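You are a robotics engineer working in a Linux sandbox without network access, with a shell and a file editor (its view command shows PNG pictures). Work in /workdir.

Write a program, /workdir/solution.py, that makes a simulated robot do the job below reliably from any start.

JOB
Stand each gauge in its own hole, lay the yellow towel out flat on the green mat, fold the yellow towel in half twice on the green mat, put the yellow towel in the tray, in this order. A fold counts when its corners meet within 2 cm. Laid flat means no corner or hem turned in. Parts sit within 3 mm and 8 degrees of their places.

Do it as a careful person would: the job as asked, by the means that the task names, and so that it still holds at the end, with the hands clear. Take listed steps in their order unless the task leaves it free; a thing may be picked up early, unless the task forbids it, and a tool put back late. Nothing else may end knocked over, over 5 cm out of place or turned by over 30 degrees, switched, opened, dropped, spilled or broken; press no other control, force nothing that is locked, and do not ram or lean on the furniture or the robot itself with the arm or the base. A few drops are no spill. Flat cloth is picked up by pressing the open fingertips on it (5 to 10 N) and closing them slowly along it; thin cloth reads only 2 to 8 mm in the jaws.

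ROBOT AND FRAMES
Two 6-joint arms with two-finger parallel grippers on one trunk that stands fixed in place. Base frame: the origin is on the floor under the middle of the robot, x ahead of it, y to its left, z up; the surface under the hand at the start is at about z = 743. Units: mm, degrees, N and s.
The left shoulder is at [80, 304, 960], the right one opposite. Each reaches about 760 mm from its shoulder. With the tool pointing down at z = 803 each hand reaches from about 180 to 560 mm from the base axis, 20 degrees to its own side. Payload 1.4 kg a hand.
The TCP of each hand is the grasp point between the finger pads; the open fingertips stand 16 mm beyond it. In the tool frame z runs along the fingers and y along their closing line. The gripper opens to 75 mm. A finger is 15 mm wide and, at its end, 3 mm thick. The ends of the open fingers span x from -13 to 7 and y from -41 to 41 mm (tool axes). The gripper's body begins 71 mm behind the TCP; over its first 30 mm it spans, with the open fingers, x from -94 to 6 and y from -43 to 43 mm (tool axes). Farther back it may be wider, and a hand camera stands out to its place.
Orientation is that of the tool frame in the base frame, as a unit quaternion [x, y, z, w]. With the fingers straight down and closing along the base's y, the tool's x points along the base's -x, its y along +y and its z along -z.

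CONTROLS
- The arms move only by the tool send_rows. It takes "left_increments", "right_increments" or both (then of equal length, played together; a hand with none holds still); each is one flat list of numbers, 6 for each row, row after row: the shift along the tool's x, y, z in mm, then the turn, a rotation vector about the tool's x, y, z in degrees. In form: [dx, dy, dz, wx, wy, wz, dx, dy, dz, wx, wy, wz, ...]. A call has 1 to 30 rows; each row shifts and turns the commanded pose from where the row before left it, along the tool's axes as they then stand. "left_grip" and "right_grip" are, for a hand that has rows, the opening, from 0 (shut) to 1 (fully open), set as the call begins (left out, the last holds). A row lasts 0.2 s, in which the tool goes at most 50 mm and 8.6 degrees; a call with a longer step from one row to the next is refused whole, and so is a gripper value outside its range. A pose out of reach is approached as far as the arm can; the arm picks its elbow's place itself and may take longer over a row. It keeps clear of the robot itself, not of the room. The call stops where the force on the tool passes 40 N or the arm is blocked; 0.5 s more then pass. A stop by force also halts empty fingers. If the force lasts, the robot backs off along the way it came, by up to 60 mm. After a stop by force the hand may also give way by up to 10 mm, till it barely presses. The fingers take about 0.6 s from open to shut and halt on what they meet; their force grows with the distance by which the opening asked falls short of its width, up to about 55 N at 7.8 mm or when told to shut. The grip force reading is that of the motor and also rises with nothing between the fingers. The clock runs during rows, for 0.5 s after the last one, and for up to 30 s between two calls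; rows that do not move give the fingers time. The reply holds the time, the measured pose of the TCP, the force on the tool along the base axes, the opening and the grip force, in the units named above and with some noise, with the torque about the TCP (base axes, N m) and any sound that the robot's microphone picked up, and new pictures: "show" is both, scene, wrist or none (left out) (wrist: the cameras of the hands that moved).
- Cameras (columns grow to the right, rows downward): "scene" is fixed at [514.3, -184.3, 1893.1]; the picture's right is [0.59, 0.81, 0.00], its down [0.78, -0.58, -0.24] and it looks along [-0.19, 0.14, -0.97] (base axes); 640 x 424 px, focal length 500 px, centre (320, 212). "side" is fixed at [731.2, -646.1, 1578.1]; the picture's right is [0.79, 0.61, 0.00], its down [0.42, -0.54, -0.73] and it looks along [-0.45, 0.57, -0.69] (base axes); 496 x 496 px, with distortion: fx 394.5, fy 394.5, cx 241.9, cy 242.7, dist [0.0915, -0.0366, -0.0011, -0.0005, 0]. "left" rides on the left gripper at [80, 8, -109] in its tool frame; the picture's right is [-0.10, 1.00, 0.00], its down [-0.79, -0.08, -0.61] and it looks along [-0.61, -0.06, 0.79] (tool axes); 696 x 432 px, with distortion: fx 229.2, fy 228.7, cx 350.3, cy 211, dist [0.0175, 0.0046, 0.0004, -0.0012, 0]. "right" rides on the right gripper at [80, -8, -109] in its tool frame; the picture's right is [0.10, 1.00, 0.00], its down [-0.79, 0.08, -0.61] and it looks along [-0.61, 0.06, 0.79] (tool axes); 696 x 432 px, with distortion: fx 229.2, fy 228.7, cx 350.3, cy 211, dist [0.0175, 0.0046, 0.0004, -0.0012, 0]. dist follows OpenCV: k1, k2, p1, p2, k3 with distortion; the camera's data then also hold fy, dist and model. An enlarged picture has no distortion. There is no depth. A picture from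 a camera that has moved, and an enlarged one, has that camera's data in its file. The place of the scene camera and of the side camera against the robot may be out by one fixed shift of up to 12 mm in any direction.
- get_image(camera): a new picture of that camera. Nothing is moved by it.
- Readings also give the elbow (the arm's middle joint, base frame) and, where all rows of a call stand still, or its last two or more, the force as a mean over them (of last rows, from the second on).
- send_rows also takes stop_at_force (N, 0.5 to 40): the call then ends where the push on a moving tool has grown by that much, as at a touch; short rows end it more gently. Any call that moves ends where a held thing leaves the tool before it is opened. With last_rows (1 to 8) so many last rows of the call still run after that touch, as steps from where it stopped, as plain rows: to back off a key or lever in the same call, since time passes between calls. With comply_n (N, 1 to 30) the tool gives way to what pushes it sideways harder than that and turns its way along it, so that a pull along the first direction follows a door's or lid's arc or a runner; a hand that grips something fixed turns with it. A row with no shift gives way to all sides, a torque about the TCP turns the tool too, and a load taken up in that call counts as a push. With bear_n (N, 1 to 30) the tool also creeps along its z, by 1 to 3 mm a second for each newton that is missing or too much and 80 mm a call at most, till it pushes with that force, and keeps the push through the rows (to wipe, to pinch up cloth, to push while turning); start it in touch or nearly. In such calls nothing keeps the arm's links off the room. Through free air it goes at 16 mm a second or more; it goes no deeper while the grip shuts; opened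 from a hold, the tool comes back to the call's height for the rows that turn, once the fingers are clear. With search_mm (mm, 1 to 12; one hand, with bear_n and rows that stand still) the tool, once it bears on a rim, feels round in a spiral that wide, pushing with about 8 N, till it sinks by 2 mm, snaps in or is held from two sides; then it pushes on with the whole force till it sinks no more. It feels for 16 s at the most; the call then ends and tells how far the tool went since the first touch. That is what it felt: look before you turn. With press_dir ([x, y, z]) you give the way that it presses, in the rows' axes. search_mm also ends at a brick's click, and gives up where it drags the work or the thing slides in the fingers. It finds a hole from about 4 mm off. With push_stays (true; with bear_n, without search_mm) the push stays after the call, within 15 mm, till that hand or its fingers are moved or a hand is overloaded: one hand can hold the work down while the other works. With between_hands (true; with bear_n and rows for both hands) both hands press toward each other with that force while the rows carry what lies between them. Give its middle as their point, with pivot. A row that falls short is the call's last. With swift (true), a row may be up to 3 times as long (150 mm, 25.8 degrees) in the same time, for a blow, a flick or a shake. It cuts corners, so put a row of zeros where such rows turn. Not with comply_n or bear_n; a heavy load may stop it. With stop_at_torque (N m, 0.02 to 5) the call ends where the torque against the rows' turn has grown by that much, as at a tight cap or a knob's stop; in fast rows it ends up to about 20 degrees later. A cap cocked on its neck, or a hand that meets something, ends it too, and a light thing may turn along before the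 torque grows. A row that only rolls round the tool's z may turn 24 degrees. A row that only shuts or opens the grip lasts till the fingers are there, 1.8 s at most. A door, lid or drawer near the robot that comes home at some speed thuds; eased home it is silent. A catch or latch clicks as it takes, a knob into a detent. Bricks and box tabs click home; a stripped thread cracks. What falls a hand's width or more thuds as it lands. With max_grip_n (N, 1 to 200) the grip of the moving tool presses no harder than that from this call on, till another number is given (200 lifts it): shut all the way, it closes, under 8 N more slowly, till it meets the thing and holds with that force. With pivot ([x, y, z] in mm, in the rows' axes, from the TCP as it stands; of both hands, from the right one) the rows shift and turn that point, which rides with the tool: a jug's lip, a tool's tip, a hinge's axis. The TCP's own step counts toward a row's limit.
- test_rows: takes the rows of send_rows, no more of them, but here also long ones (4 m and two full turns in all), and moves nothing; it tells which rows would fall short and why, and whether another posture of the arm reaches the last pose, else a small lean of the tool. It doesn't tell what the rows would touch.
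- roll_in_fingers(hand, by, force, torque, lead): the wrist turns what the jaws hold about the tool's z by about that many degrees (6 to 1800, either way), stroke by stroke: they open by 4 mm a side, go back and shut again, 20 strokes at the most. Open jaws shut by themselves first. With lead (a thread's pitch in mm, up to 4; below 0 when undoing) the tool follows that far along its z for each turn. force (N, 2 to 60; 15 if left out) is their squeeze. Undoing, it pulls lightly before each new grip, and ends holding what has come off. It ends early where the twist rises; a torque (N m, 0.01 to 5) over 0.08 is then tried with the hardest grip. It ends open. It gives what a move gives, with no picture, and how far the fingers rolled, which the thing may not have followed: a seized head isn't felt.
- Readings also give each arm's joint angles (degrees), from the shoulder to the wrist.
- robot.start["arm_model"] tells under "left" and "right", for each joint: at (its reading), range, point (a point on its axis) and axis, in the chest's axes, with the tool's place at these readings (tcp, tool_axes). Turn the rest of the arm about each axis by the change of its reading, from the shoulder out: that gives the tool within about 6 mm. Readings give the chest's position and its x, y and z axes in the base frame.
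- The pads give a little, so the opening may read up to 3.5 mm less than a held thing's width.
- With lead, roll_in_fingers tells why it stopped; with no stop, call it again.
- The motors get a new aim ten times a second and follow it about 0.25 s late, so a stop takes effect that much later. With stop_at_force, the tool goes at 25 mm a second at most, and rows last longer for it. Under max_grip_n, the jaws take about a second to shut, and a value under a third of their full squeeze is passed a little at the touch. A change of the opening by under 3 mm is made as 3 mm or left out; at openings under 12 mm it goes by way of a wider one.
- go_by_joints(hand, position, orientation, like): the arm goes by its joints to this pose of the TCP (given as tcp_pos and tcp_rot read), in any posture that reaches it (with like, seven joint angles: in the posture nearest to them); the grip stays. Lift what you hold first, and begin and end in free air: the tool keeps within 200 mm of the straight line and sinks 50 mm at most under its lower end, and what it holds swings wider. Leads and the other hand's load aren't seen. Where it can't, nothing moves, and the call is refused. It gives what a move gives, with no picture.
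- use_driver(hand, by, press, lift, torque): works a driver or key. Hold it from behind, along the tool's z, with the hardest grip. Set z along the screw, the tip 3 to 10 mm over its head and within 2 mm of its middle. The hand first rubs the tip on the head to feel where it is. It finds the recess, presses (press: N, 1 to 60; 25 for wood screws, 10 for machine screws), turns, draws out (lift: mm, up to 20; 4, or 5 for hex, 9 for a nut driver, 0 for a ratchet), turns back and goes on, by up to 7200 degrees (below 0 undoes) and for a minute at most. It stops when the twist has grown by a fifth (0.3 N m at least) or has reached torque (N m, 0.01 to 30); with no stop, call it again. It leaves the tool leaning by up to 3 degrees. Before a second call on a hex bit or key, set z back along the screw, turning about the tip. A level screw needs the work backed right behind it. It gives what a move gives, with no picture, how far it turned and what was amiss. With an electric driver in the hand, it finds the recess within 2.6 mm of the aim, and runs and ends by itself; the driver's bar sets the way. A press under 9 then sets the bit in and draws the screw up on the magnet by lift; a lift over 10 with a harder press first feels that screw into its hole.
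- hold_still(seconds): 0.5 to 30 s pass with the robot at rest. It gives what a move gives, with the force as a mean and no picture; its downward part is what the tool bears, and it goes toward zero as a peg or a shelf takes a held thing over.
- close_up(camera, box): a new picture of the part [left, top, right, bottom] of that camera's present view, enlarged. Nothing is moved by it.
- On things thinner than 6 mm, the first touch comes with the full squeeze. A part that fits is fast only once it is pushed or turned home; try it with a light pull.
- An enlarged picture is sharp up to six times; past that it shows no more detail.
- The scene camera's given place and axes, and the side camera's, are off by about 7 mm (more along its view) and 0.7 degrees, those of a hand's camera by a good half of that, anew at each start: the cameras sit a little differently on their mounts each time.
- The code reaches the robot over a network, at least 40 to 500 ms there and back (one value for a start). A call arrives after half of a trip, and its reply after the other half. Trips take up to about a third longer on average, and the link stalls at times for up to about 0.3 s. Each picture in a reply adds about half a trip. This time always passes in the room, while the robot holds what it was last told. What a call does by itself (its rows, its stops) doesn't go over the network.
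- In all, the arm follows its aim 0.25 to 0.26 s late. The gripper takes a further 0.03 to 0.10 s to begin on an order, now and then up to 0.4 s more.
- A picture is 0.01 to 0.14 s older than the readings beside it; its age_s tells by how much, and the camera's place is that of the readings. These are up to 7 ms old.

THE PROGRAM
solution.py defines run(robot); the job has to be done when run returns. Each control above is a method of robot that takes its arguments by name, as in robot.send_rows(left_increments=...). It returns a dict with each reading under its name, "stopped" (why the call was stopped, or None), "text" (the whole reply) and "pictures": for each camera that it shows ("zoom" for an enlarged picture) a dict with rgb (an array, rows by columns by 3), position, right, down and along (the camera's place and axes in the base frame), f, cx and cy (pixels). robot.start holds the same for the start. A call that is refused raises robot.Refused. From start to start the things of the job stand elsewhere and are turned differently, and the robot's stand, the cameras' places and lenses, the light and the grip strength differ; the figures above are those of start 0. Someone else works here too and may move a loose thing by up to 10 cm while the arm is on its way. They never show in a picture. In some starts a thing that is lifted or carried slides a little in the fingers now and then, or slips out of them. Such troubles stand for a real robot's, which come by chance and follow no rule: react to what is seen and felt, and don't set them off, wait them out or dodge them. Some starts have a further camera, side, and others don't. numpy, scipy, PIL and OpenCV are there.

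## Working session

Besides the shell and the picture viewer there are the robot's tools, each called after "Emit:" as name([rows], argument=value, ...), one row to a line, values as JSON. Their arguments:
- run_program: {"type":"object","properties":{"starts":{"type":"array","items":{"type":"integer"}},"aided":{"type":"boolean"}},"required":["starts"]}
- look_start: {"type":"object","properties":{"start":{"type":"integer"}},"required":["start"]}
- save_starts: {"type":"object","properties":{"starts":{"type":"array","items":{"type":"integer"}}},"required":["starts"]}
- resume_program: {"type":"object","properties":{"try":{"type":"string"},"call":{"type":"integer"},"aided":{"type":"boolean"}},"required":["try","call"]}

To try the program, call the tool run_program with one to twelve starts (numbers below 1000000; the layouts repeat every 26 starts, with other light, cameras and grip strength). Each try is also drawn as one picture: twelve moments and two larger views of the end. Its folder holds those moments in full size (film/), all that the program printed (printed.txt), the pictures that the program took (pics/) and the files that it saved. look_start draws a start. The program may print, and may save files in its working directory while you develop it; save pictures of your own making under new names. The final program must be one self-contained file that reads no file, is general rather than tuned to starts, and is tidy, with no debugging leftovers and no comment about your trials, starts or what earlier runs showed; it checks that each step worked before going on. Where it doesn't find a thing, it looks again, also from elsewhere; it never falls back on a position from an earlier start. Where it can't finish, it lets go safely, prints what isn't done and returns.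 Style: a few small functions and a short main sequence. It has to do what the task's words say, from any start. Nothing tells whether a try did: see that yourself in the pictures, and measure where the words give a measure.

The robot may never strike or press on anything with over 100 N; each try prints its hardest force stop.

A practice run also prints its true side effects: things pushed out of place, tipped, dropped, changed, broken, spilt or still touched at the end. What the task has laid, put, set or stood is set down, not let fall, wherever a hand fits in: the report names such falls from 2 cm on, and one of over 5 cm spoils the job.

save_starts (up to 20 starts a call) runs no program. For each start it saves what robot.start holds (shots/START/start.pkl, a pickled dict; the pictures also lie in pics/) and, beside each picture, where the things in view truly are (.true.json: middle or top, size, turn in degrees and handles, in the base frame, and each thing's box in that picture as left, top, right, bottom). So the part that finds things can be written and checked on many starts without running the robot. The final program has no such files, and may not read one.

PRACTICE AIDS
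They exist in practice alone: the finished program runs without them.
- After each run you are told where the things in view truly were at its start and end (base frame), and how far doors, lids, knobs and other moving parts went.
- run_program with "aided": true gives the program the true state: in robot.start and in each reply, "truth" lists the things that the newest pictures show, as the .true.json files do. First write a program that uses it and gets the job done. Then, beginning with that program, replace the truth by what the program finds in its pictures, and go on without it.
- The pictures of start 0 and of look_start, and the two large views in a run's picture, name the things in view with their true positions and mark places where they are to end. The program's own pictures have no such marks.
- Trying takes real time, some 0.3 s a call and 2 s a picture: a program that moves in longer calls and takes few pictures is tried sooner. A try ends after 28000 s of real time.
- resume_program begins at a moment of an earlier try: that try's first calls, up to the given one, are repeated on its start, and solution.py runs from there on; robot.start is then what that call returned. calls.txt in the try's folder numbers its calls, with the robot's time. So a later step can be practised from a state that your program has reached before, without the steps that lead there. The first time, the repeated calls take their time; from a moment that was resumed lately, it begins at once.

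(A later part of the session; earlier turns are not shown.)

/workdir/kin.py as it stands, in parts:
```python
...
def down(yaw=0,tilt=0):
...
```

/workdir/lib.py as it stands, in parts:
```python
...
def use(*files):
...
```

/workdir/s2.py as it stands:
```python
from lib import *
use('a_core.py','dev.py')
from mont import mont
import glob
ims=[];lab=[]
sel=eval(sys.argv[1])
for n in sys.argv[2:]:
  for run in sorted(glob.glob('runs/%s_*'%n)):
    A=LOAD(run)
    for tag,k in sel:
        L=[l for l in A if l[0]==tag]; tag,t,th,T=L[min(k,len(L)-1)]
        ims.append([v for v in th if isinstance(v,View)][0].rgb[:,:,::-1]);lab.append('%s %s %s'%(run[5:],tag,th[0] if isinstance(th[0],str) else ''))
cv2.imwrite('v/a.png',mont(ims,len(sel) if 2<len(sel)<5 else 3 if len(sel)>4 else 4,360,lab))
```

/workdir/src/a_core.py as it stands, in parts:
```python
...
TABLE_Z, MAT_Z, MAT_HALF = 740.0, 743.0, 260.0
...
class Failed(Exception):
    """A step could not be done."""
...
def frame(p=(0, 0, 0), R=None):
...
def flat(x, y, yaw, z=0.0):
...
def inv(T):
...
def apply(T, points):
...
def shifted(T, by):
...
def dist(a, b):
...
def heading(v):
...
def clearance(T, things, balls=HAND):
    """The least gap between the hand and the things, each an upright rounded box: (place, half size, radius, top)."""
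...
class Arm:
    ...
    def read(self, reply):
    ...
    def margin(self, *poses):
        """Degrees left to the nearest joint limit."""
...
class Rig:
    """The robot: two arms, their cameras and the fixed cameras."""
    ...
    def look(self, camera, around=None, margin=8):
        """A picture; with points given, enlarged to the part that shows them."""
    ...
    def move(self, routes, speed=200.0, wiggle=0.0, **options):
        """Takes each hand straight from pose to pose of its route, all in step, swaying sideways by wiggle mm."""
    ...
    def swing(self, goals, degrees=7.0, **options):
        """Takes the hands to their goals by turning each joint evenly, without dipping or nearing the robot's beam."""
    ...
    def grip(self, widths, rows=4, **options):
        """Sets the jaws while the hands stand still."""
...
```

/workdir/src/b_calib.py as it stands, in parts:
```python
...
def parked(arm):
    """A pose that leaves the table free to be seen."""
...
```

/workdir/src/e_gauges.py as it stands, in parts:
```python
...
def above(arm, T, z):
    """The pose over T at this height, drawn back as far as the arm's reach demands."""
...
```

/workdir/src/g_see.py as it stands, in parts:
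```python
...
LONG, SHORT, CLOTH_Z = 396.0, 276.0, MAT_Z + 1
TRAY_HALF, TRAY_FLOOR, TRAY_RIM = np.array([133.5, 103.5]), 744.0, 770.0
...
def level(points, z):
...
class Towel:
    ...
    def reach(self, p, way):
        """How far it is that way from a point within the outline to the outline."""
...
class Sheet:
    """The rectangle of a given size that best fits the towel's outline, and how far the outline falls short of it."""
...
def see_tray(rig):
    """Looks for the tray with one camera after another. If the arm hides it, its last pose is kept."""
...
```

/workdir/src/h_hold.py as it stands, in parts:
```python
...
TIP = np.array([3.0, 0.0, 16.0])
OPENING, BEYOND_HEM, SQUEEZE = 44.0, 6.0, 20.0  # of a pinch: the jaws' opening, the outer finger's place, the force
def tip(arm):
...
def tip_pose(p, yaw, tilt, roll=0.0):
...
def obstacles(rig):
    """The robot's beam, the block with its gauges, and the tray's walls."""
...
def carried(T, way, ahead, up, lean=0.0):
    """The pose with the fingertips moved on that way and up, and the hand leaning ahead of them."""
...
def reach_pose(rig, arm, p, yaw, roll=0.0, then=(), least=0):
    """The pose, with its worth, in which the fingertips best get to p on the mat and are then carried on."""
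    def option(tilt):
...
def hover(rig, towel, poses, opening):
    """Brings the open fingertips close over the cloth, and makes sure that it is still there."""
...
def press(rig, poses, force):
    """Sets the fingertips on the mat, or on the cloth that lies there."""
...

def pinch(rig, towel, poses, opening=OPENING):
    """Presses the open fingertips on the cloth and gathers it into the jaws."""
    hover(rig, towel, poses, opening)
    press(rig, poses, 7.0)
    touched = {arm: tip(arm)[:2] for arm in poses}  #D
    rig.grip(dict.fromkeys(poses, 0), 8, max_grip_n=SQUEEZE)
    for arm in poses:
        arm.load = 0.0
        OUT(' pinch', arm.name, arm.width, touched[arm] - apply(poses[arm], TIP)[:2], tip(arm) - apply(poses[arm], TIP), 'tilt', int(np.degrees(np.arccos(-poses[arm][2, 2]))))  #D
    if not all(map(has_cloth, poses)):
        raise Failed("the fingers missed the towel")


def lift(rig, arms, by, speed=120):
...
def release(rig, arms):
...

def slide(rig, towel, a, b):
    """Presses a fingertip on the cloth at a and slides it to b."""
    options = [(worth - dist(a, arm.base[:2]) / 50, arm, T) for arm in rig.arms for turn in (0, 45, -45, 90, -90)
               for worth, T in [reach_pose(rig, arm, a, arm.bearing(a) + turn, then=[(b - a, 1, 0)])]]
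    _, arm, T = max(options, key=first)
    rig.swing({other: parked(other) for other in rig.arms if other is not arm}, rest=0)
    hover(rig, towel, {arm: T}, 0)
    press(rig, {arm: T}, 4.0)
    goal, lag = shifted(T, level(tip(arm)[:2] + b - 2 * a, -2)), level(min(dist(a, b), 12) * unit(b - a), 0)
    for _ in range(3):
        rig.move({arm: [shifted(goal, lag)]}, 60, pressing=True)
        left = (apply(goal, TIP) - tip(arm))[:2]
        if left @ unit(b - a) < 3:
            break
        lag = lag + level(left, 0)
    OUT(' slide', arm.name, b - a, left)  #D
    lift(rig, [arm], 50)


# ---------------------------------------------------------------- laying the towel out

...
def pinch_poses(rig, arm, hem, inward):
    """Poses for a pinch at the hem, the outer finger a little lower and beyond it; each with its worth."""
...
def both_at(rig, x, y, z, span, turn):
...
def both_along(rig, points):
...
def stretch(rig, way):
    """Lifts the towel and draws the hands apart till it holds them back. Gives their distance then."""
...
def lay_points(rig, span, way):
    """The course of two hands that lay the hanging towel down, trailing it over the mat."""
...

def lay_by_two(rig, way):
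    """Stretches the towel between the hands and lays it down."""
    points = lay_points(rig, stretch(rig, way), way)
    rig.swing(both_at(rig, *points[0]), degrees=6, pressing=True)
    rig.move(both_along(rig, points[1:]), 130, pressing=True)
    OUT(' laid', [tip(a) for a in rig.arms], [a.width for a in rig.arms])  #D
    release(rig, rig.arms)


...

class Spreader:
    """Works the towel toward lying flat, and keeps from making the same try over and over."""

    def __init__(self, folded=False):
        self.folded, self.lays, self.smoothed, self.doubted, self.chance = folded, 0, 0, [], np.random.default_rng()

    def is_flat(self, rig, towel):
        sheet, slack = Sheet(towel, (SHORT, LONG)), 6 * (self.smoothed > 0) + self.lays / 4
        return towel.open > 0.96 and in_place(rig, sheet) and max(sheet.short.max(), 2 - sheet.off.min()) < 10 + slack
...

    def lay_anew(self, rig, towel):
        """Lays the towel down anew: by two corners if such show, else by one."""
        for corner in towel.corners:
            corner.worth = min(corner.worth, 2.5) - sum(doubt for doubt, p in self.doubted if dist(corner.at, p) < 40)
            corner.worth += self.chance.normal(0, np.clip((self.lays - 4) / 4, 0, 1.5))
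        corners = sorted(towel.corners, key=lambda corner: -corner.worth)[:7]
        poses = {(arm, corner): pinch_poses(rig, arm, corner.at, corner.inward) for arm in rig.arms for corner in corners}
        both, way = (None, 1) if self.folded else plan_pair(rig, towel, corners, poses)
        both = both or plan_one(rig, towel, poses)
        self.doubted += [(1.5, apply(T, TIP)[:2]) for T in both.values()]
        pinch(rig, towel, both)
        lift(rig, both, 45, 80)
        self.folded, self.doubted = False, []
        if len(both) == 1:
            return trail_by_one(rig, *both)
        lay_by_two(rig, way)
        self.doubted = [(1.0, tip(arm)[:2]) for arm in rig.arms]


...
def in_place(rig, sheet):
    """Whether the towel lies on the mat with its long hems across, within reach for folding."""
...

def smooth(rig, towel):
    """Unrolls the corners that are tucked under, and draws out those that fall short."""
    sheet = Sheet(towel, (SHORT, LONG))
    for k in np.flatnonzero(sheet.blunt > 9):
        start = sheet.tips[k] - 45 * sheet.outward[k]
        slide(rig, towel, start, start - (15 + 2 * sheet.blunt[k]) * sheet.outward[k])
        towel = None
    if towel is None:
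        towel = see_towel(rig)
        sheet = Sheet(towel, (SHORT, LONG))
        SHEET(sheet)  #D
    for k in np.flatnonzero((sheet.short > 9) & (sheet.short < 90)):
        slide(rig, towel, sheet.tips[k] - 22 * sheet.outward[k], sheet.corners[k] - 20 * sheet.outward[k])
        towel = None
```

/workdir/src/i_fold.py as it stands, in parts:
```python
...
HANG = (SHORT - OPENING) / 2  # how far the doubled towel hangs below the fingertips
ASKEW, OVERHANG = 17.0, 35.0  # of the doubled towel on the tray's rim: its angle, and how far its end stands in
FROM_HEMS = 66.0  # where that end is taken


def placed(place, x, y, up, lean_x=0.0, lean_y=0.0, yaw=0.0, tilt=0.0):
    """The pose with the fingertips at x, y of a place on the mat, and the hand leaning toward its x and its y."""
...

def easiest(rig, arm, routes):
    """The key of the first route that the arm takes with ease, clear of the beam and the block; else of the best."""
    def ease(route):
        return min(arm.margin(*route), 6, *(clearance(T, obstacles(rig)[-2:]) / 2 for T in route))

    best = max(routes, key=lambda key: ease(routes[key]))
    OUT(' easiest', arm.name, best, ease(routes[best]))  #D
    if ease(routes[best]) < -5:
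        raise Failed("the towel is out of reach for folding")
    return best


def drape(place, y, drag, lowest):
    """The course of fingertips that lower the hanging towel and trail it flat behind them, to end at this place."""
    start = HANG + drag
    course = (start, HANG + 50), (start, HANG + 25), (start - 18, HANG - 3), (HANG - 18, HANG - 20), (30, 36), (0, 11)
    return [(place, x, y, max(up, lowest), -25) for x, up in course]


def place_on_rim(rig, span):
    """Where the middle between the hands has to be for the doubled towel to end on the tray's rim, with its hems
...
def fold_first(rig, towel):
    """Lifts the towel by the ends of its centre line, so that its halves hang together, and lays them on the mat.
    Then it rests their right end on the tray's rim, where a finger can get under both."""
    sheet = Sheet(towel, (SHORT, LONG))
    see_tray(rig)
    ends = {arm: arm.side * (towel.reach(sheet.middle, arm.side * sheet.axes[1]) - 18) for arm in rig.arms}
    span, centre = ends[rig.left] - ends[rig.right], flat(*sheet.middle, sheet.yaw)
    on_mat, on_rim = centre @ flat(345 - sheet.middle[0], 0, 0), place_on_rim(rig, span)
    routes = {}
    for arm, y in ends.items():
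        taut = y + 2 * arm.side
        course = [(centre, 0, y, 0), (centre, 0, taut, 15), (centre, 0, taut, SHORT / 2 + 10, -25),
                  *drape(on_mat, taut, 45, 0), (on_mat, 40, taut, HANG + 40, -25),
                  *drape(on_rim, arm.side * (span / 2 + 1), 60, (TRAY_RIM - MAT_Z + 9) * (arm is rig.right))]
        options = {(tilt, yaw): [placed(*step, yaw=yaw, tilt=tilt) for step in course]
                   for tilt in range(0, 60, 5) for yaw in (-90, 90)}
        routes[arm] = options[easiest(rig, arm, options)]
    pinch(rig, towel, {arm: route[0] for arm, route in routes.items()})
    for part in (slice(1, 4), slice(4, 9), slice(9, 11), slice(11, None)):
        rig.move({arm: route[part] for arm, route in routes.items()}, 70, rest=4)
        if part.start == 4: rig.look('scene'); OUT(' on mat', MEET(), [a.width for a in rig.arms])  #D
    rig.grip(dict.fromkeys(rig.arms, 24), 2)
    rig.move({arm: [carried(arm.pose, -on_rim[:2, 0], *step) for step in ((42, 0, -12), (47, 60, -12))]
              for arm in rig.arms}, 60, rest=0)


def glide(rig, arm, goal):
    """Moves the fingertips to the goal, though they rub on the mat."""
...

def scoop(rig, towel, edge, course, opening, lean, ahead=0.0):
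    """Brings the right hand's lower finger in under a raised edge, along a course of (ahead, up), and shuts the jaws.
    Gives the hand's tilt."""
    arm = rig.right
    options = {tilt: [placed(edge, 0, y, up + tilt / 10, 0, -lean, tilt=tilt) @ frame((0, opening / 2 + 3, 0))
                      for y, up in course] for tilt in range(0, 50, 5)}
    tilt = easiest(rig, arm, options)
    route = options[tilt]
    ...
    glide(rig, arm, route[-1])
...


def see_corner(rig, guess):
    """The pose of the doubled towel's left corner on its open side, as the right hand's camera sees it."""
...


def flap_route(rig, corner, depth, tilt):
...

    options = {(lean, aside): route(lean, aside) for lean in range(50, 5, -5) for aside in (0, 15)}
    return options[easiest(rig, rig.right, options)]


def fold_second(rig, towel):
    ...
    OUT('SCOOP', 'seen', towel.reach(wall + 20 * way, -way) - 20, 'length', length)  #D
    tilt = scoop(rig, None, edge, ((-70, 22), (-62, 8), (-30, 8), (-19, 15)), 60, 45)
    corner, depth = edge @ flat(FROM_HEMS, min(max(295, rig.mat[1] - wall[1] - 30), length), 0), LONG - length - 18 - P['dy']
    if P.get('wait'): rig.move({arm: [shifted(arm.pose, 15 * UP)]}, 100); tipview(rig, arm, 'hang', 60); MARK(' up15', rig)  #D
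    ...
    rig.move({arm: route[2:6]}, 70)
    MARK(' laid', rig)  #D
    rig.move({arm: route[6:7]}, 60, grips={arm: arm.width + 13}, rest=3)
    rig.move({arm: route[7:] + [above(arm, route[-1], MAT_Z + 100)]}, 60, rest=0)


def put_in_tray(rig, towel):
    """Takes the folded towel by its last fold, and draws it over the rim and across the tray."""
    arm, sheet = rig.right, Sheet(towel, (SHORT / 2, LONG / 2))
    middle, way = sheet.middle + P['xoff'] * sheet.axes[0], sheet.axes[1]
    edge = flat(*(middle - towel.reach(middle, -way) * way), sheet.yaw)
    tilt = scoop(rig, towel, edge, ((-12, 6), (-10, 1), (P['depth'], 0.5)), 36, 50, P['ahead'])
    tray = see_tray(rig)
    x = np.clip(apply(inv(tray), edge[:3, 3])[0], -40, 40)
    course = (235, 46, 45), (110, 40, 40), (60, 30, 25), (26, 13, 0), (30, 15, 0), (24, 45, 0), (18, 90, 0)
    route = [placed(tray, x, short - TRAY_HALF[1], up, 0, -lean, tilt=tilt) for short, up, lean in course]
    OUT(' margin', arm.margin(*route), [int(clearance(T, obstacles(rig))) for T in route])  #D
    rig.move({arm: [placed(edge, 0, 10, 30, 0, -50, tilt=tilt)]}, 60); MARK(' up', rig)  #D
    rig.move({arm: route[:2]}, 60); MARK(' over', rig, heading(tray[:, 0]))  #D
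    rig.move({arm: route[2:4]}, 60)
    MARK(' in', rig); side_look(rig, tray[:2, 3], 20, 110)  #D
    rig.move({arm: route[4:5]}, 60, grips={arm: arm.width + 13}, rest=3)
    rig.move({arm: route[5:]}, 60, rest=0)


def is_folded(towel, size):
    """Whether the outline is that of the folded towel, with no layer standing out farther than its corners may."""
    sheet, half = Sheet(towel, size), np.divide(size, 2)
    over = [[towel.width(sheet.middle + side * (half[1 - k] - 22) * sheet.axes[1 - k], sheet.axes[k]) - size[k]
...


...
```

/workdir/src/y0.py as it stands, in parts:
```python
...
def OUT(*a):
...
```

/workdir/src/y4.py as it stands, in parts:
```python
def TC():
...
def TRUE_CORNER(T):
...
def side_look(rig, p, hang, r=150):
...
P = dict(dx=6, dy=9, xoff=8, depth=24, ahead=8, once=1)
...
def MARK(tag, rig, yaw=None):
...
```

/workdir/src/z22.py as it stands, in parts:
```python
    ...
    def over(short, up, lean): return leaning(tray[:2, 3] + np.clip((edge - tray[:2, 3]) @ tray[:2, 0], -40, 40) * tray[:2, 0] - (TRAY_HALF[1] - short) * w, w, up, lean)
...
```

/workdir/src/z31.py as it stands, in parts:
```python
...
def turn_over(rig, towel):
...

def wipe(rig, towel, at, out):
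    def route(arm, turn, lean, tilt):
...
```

Emit:
resume_program(try="114_start19", call=104, aided=true)

```text
start 19: the program ran to its end; ended at 261 s after 25 calls; force stops 0; side effects: shop towel is still touched; picture: runs/121_start19/film.png
truly, at the start (base frame, mm): oak block middle [602.0, 281.0, 755.0], turned -19.0 degrees; sixteen millimetre gauge middle [362.0, 372.0, 771.0], turned 145.0 degrees; twenty millimetre gauge middle [465.0, 163.0, 771.0], turned -115.0 degrees; twenty-four millimetre gauge middle [549.0, 158.0, 771.0], turned -159.0 degrees; twenty-eight millimetre gauge middle [358.0, 247.0, 771.0], turned 152.0 degrees; thirty-two millimetre gauge middle [295.0, 219.0, 771.0], turned -92.0 degrees; thirty-six millimetre gauge middle [412.0, 197.0, 771.0], turned 1.0 degrees; forty millimetre gauge middle [616.0, 154.0, 771.0], turned -11.0 degrees; yellow towel middle [363.0, -211.0, 762.0], its own corners [[369.0, -260.0, 744.0], [465.0, -249.0, 744.0], [446.0, -249.0, 749.0], [289.0, -58.0, 744.0]], 31% lying open; green mat top [555.0, -150.0, 743.0], turned -90.0 degrees; tray top [470.0, -535.0, 744.0], turned -90.0 degrees
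truly, at the end (base frame, mm): oak block middle [602.0, 281.0, 755.0], turned -19.0 degrees; sixteen millimetre gauge middle [362.0, 372.0, 771.0], turned 145.0 degrees; twenty millimetre gauge middle [465.0, 163.0, 771.0], turned -115.0 degrees; twenty-four millimetre gauge middle [549.0, 158.0, 771.0], turned -159.0 degrees; twenty-eight millimetre gauge middle [358.0, 247.0, 771.0], turned 152.0 degrees; thirty-two millimetre gauge middle [295.0, 219.0, 771.0], turned -92.0 degrees; thirty-six millimetre gauge middle [412.0, 197.0, 771.0], turned 1.0 degrees; forty millimetre gauge middle [616.0, 154.0, 771.0], turned -11.0 degrees; yellow towel middle [434.0, -280.0, 778.0], its own corners [[506.0, -323.0, 893.0], [503.0, -316.0, 889.0], [454.0, -110.0, 756.0], [449.0, -108.0, 753.0]], 33% lying open; green mat top [555.0, -150.0, 743.0], turned -90.0 degrees; tray top [470.0, -535.0, 744.0], turned -90.0 degrees; tray middle [470.0, -535.0, 755.0], turned -90.0 degrees
CRASH SystemError() [('main', 2083), ('lay_fold_and_stow', 1913), ('fold_second', 1851)]
real 70 cpu 2
```

```bash
cd /workdir; cat runs/121_start19/out.txt | cut -c1-200 | tail -n 16; python3 s2.py "[('hang',0),('hang',1),('hang',2),('hang',3)]" 121
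```

```text
[6 234s] FOLDED (138.0, 396.0) [ -4.5   0.8 -10.2 -10.6] 15
[6 234s]  truly max 376 [[-1, 1, 9], [1, -1, 12], [4, -375, 28], [5, -373, 29]] [441 -73] 
[6 234s] DONE fold 1
[7 234s] tray scene 0.63 [ 470.7 -535.7] 0.0 err [ 0.7 -0.7]
[7 234s] SCOOP seen 26.46 length 362.41
[7 234s]  easiest right 40 6
[11 247s]   glide [1.2 0.  0. ] [0. 0. 0.] -3.48
[12 249s]   w 24.4 [ 0.6  4.3 42. ] 0.1 [0.2, -0.6, -4.5]
[13 251s]   w 2.2 [ 0.7  4.3 42.3] 57.9 [-0.6, -0.3, -0.7]
[14 252s]   w 2.5 [ 0.7  4.3 42.6] 19.0 [-0.6, -1.0, 0.1]
[15 253s]   w 2.5 [ 0.8  4.2 42.8] 18.8 [0.3, -0.8, -0.5]
[19 254s]  clamped max 374 [[-1, 1, 9], [1, -1, 12], [0, -370, 30], [0, -373, 31]] [441 -73] 2.5
[19 254s]   tip [ 0.8  4.  42.5]
[22 256s]  up15 max 375 [[-1, 1, 9], [1, -1, 12], [0, -372, 40], [0, -369, 40]] [441 -73] 2.5
[22 256s]  easiest right (50, 0) 6
[25 261s]  high max 262 [[-2, 1, 9], [2, -1, 12], [-7, -213, 145], [-6, -220, 149]] [ 451 -109] 2.5
```

View /workdir/v/a.png

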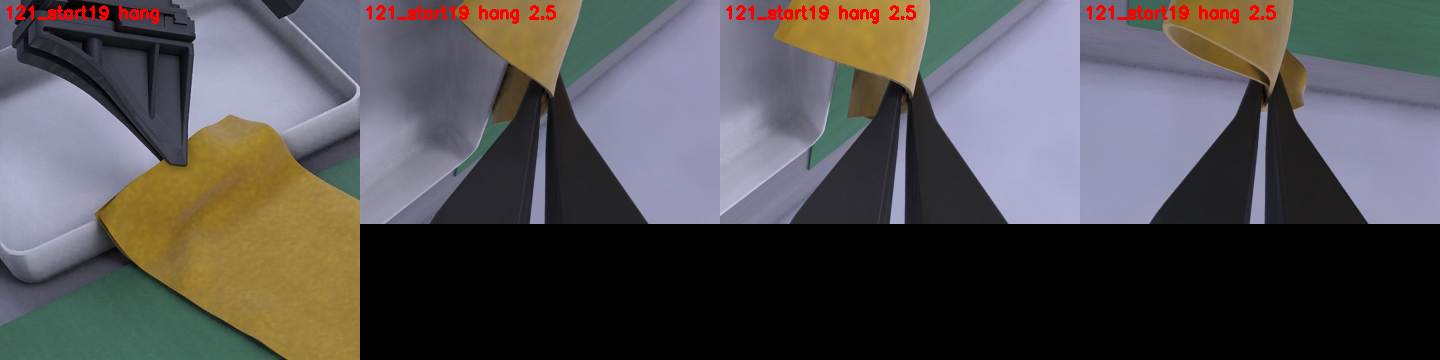

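```bash
cd /workdir; cp i_fold_ctx14.txt src/i_fold.py; python3 - <<'E'
s=open('src/h_hold.py').read()

# waiting for the jaws
s=s.replace('''def pinch(rig, towel, poses, opening=OPENING):
    """Presses the open fingertips on the cloth and gathers it into the jaws."""
    hover(rig, towel, poses, opening)
    press(rig, poses, 7.0)
    touched = {arm: tip(arm)[:2] for arm in poses}  #D
    rig.grip(dict.fromkeys(poses, 0), 8, max_grip_n=SQUEEZE)
    for arm in poses:
        arm.load = 0.0
        OUT(' pinch', arm.name, arm.width, touched[arm] - apply(poses[arm], TIP)[:2], tip(arm) - apply(poses[arm], TIP), 'tilt', int(np.degrees(np.arccos(-poses[arm][2, 2]))))  #D
    if not all(map(has_cloth, poses)):
        raise Failed("the fingers missed the towel")
''','''def shut_on_cloth(rig, arms, rows):
    """Shuts the jaws, and waits till they have come to rest on the cloth."""
    for _ in range(5):
        before = [arm.width for arm in arms]
        rig.grip(dict.fromkeys(arms, 0), rows, max_grip_n=SQUEEZE)
        rows = 2
        if all(arm.width < 3.5 or abs(arm.width - width) < 0.6 for arm, width in zip(arms, before)):
            break
    for arm in arms:
        arm.load = 0.0
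    OUT(' shut', before, [arm.width for arm in arms])  #D
    if not all(map(has_cloth, arms)):
        raise Failed("the fingers missed the towel")


def pinch(rig, towel, poses):
    """Presses the open fingertips on the cloth and gathers it into the jaws."""
    hover(rig, towel, poses, OPENING)
    press(rig, poses, 7.0)
    shut_on_cloth(rig, poses, 8)
''')

# drop slide
a=s.index('def slide(rig'); b=s.index('# ---------------------------------------------------------------- laying the towel out')
s=s[:a]+'''def easiest(rig, routes):
    """Of the routes, each (arm, poses), the key of the first that is taken with ease, else of the best."""
    def ease(arm, poses):
        return min(arm.margin(*poses), 6, *(clearance(T, things) / 2 for T in poses))

    things = obstacles(rig)[-2:]
    best = max(routes, key=lambda key: ease(*routes[key]))
    OUT(' easiest', routes[best][0].name, [k for k in np.atleast_1d(np.array(best, object)) if not isinstance(k, Arm)], ease(*routes[best]))  #D
    if ease(*routes[best]) < -5:
        raise Failed("the towel is out of reach")
    return best


'''+s[b:]

a=s.index('class Spreader:'); b=s.index('    def lay_anew')
s=s[:a]+'''def turn_over(rig, towel, sheet):
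    """Takes the far corners and lays the towel on its other face, so that what was tucked under comes on top."""
    poses = {}
    for arm, k in ((rig.left, 2), (rig.right, 1)):
        options = [option for option in pinch_poses(rig, arm, sheet.tips[k], -sheet.outward[k]) if option[2] == arm.side]
        if not options:
            return False
        poses[arm] = max(options, key=first)[1]
    OUT('TURN', [TRUE_CORNER(T) for T in poses.values()])  #D
    pinch(rig, towel, poses)
    lift(rig, poses, 45, 80)
    points = lay_points(rig, stretch(rig, 1), -1)
    lay_along(rig, [p[:4] + (min(45 + 10.5 * k, 135),) for k, p in enumerate(points)])
    return True


def corner_route(rig, at, out, course, lean, tilts):
    """The best hand and its poses for the outer fingertip to follow a course of (ahead, up) across a corner."""
    def route(arm, turn, lean, tilt):
        T = carried(tip_pose(level(at, MAT_Z), heading(out) + turn, tilt), out, 0, 0, -lean)
        T = T @ frame((0, -np.sign(T[:2, 1] @ out) * OPENING / 2, 0))
        return arm, [carried(T, out, ahead, up + tilt / 10) for ahead, up in course]


def wipe(rig, towel, at, out):
    """Slips a fingertip under a corner that lies turned over on top, and pushes it open."""
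    def route(arm, turn, lean, tilt):
        T = carried(tip_pose(level(at, MAT_Z), heading(out) + turn, tilt), out, 0, 0, -lean)
        T = T @ frame((0, 18 * np.sign(T[:2, 1] @ out), 0))
        return arm, [carried(T, out, ahead, up + tilt / 10) for ahead, up in ((-62, 8), (-55, 3), (0, 3), (35, 3))]

    arms = sorted(rig.arms, key=lambda arm: dist(at, arm.base[:2]))
    routes = {key: route(key[2], key[3], *key[:2]) for key in product((40, 30, 20), (0, 15, 30), arms, (90, -90))}
    arm, poses = routes[easiest(rig, routes)]
    rig.swing({other: parked(other) for other in rig.arms if other is not arm}, rest=0)
    hover(rig, towel, {arm: poses[0]}, 30)
    rig.move({arm: poses[:2]}, 40, rest=1)
    rig.move({arm: poses[2:]}, 40, rest=1, pressing=True)
    lift(rig, [arm], 50)


def iron(rig, at, out):
    """Takes the set out of a corner that stands up: bends it the other way between the jaws, and lets it go."""
    p = at - (6 + OPENING / 2) * out
    _, arm, T = max([(worth - dist(at, arm.base[:2]) / 50, arm, T) for arm in rig.arms for turn in (90, -90)
                     for worth, T in [reach_pose(rig, arm, p, heading(out) + turn, then=[(out, -25, 0)])]], key=first)
    rig.swing({other: parked(other) for other in rig.arms if other is not arm}, rest=0)
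    hover(rig, None, {arm: carried(T, out, -25, 0)}, OPENING)
    rig.move({arm: [carried(T, out, -25, 6), carried(T, out, 0, 6)]}, 40, rest=0)
    press(rig, {arm: T}, 7.0)
    rig.grip({arm: 26}, 3)
    rig.grip({arm: OPENING + 4}, 3)
    lift(rig, [arm], 50)


class Spreader:
    """Works the towel toward lying flat, and keeps from making the same try over and over."""

    def __init__(self, folded=False):
        self.folded, self.doubted, self.chance = folded, [], np.random.default_rng()
        self.lays, self.turns, self.wipes = 0, 0, 0

    def is_flat(self, rig, towel):
        sheet, slack = Sheet(towel, (SHORT, LONG)), min(max(self.turns - 1, 0), 3)
        return towel.open > 0.96 and in_place(rig, sheet) and max(sheet.short.max(), 1.5 - sheet.off.min()) < 10 + slack

    def work(self, rig, towel):
        sheet = Sheet(towel, (SHORT, LONG))
        if towel.open > 0.92 and in_place(rig, sheet) and sheet.short.max() < 35 and np.abs(sheet.off).max() < 30:
            if self.wipes < 1 + (self.turns > 0) and sheet.short.max() > 9:
                self.wipes += 1
                for k in np.flatnonzero(sheet.short > 9):
                    OUT('WIPE', k)  #D
                    wipe(rig, towel, sheet.tips[k], sheet.outward[k])
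                    MID(rig)  #D
                    iron(rig, sheet.corners[k], sheet.outward[k])
                    towel = None
                return
            self.turns, self.wipes = self.turns + 1, 0
            if self.turns % 4 and turn_over(rig, towel, sheet):
                return
        self.lays, self.wipes = self.lays + 1, 0
        self.lay_anew(rig, towel)

'''+s[b:]
a=s.index('def corner_route'); b=s.index('def wipe(')
s=s[:a]+s[b:]
a=s.index('\n\ndef smooth(')
s=s[:a]
s=s.replace('''def lay_by_two(rig, way):
    """Stretches the towel between the hands and lays it down."""
    points = lay_points(rig, stretch(rig, way), way)
    rig.swing(both_at(rig, *points[0]), degrees=6, pressing=True)
    rig.move(both_along(rig, points[1:]), 130, pressing=True)
    OUT(' laid', [tip(a) for a in rig.arms], [a.width for a in rig.arms])  #D
    release(rig, rig.arms)
''','''def lay_along(rig, points):
    rig.swing(both_at(rig, *points[0]), degrees=6, pressing=True)
    rig.move(both_along(rig, points[1:]), 130, pressing=True)
    OUT(' laid', [tip(a) for a in rig.arms], [a.width for a in rig.arms])  #D
    release(rig, rig.arms)


def lay_by_two(rig, way):
    """Stretches the towel between the hands and lays it down."""
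    lay_along(rig, lay_points(rig, stretch(rig, way), way))
''')
open('src/h_hold.py','w').write(s)

s=open('src/i_fold.py').read()
a=s.index('def easiest('); b=s.index('def drape(')
s=s[:a]+s[b:]
s=s.replace('''        options = {(tilt, yaw): [placed(*step, yaw=yaw, tilt=tilt) for step in course]
                   for tilt in range(0, 60, 5) for yaw in (-90, 90)}
        routes[arm] = options[easiest(rig, arm, options)]
''','''        options = {(tilt, yaw): (arm, [placed(*step, yaw=yaw, tilt=tilt) for step in course])
                   for tilt in range(0, 60, 5) for yaw in (-90, 90)}
        routes[arm] = options[easiest(rig, options)][1]
''')
a=s.index('def scoop('); b=s.index('def see_corner(')
s=s[:a]+'''def scoop_route(edge, course, opening, lean, tilt):
    """The poses that bring the right hand's lower finger in under an edge, along a course of (ahead, up)."""
    return [placed(edge, 0, y, up + tilt / 10, 0, -lean, tilt=tilt) @ frame((0, opening / 2 + 3, 0)) for y, up in course]


def scoop(rig, towel, route, opening, ahead=np.zeros(3)):
    """Follows such a route, and shuts the jaws while they go on ahead."""
    arm = rig.right
    hover(rig, towel, {arm: route[0]}, opening)
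    rig.move({arm: route[:-1]}, 40, rest=1)
    glide(rig, arm, route[-1])
    rig.move({arm: [shifted(route[-1], ahead)]}, 20, pressing=True, grips={arm: 0}, max_grip_n=SQUEEZE, rest=7)
    shut_on_cloth(rig, [arm], 2)
    MARK(' clamped', rig)  #D


'''+s[b:]
s=s.replace('''    options = {(lean, aside): route(lean, aside) for lean in range(50, 5, -5) for aside in (0, 15)}
    return options[easiest(rig, rig.right, options)]
''','''    options = {(lean, aside): (rig.right, route(lean, aside)) for lean in range(50, 5, -5) for aside in (0, 15)}
    return options[easiest(rig, options)][1]
''')
s=s.replace('''    tilt = scoop(rig, None, edge, ((-70, 22), (-62, 8), (-30, 8), (-19, 15)), 60, 45)
''','''    course = (-70, 22), (-62, 8), (-30, 8), (-19, 15)
    options = {tilt: (arm, scoop_route(edge, course, 60, 45, tilt)) for tilt in range(0, 50, 5)}
    tilt = easiest(rig, options)
    scoop(rig, None, options[tilt][1], 60)
''')
s=s.replace('''    MARK(' laid', rig)  #D
    rig.move({arm: route[6:7]}, 60, grips={arm: arm.width + 13}, rest=3)
    rig.move({arm: route[7:] + [above(arm, route[-1], MAT_Z + 100)]}, 60, rest=0)
''','''    MARK(' laid', rig)  #D
    held = arm.width
    rig.move({arm: route[6:7]}, 60, grips={arm: held + 13}, rest=3)
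    rig.move({arm: route[7:] + [above(arm, route[-1], MAT_Z + 100)]}, 60, rest=0)
    if held < TWO_LAYERS:
        raise Failed("a layer slipped out of the jaws")
''')
s=s.replace('''FROM_HEMS = 66.0  # where that end is taken
''','''FROM_HEMS = 66.0  # where that end is taken
TWO_LAYERS = 2.1  # the least that the jaws read on doubled cloth
''')
a=s.index('def put_in_tray('); b=s.index('def is_folded(')
s=s[:a]+'''def put_in_tray(rig, towel):
    """Takes the folded towel by its last fold, and draws it over the rim and across the tray."""
    def route(tilt, x):
        course = (235, 46, 45), (110, 40, 40), (60, 30, 25), (26, 13, 0), (30, 15, 0), (24, 45, 0), (18, 90, 0)
        across = [placed(tray, x, short - TRAY_HALF[1], up, 0, -lean, tilt=tilt) for short, up, lean in course]
        under = scoop_route(edge, ((-12, 6), (-10, 1), (P['depth'], 0.5)), 36, 50, tilt)
        return arm, under + [placed(edge, 0, 10, 30, 0, -50, tilt=tilt)] + across

    arm, tray, sheet = rig.right, see_tray(rig), Sheet(towel, (SHORT / 2, LONG / 2))
    middle, way = sheet.middle + P['xoff'] * sheet.axes[0], sheet.axes[1]
    edge = flat(*(middle - towel.reach(middle, -way) * way), sheet.yaw)
    x = np.clip(apply(inv(tray), edge[:3, 3])[0], -40, 40)
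    options = {(tilt, x): route(tilt, x) for tilt in range(0, 65, 5)}
    poses = options[easiest(rig, options)][1]
    scoop(rig, towel, poses[:3], 36, level(P['ahead'] * way, 0))
    rig.move({arm: poses[3:8]}, 60)
    MARK(' in', rig, heading(tray[:, 0])); side_look(rig, tray[:2, 3], 20, 110)  #D
    rig.move({arm: poses[8:9]}, 60, grips={arm: arm.width + 13}, rest=3)
    rig.move({arm: poses[9:]}, 60, rest=0)


'''+s[b:]
open('src/i_fold.py','w').write(s)
E
cat >> src/y4.py <<'E'
def MID(rig):
    if TC() is None: return
    rig.look('scene'); OUT(' wiped', damage())
def damage():
    C = TC(); ideal = np.array([(-135, -195), (135, -195), (135, 195), (-135, 195)], float)
    best = None
    for s in (1, -1):
        I = ideal * (s, 1)
        f = least_squares(lambda x: (apply(flat(*x), level(I, 0))[:, :2] - C[:, :2]).ravel(), np.r_[C[:, :2].mean(0), heading(C[3] - C[0] + C[2] - C[1]) - 90], loss='soft_l1', f_scale=2)
        if best is None or f.cost < best.cost: best = f
    return np.linalg.norm(best.fun.reshape(4, 2), axis=1).astype(int).tolist(), (C[:, 2] - 744).astype(int).tolist()
E
cat lib.py | head -30; for k in $(seq 0 25); do python3 - <<E
import json
t=json.load(open('shots/$k/pics/000_scene.true.json')) if __import__('os').path.exists('shots/$k/pics/000_scene.true.json') else None
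E
done; ls shots/0 shots/0/pics
```

```text
import sys, glob, pickle, json
def use(*files):
    g = sys.modules['__main__'].__dict__
    for f in files: exec(compile(open('/workdir/src/' + f).read(), f, 'exec'), g)
shots/0:
pics
start.pkl

shots/0/pics:
000_left.json
000_left.png
000_left.true.json
000_right.json
000_right.png
000_right.true.json
000_scene.json
000_scene.png
000_scene.true.json
000_side.json
000_side.png
000_side.true.json
```

```bash
cd /workdir; cat > k1.py <<'E'
from lib import *
use('a_core.py','b_calib.py','c_plan.py','d_see.py','e_gauges.py','g_see.py','h_hold.py','i_fold.py','dev.py')
def OUT(*a): pass
class R: start=pickle.load(open('shots/0/start.pkl','rb'))
rig=Rig(R)
mats=set()
for k in range(26):
    t=json.load(open('shots/%d/pics/000_scene.true.json'%k)); t=t['things'] if isinstance(t,dict) and 'things' in t else t
    m=[x for x in t if x['name']=='green mat'][0]; mats.add(tuple(np.round(m.get('top',m.get('centre'))[:2])))
print(sorted(mats))
arm=rig.right
for m in sorted(mats):
    rig.mat=np.r_[m,0]; rig.tray=tray=flat(m[0]-85,m[1]-385,0); rig.block=flat(500,400,0)
    pr=place_on_rim(rig,356)
    edge=pr@flat(HANG-SHORT/4+8,0,0)
    x0=np.clip(apply(inv(tray), edge[:3, 3])[0], -40, 40)
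    out=[]
    for x in (x0,):
      for tilt in range(0,65,5):
        course = (235, 46, 45), (110, 40, 40), (60, 30, 25), (26, 13, 0), (30, 15, 0), (24, 45, 0), (18, 90, 0)
        across = [placed(tray, x, short - TRAY_HALF[1], up, 0, -lean, tilt=tilt) for short, up, lean in course]
        under = scoop_route(edge, ((-12, 6), (-10, 1), (24, 0.5)), 36, 50, tilt)
        ms=[int(arm.margin(T)) for T in under[::2]+across]
        out.append((min(min(ms),6),-tilt,ms,int(min(clearance(T,obstacles(rig)[:4]) for T in across))))
    print(m,edge[:2,3].astype(int),int(x0),max(out))
E
python3 k1.py
```

```text
[(np.float64(455.0), np.float64(-100.0)), (np.float64(455.0), np.float64(-50.0)), (np.float64(455.0), np.float64(0.0)), (np.float64(505.0), np.float64(-100.0)), (np.float64(505.0), np.float64(-50.0)), (np.float64(505.0), np.float64(0.0)), (np.float64(555.0), np.float64(-150.0)), (np.float64(555.0), np.float64(-100.0)), (np.float64(555.0), np.float64(-50.0)), (np.float64(555.0), np.float64(50.0))]
(np.float64(455.0), np.float64(-100.0)) [ 394 -225] 24 (6, -10, [36, 35, 31, 10, 20, 48, 48, 42, 33], 0)
(np.float64(455.0), np.float64(-50.0)) [ 394 -175] 24 (6, 0, [28, 36, 26, 7, 16, 39, 39, 33, 24], -1)
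(np.float64(455.0), np.float64(0.0)) [ 394 -125] 24 (6, 0, [36, 36, 35, 17, 24, 42, 42, 37, 28], -1)
(np.float64(505.0), np.float64(-100.0)) [ 394 -225] -25 (6, -10, [36, 35, 31, 10, 20, 48, 48, 42, 33], 0)
(np.float64(505.0), np.float64(-50.0)) [ 394 -175] -25 (6, 0, [28, 36, 26, 7, 16, 39, 39, 33, 24], -1)
(np.float64(505.0), np.float64(0.0)) [ 394 -125] -25 (6, 0, [36, 36, 35, 17, 24, 42, 42, 37, 28], -1)
(np.float64(555.0), np.float64(-150.0)) [ 434 -275] -35 (6, -20, [33, 33, 34, 6, 18, 48, 49, 45, 36], 0)
(np.float64(555.0), np.float64(-100.0)) [ 434 -225] -35 (6, -15, [34, 34, 37, 13, 23, 50, 50, 44, 35], 0)
(np.float64(555.0), np.float64(-50.0)) [ 434 -175] -35 (6, -5, [29, 36, 29, 8, 17, 40, 40, 34, 25], -1)
(np.float64(555.0), np.float64(50.0)) [434 -75] -35 (6, 0, [33, 36, 39, 20, 25, 39, 38, 33, 25], -1)
```

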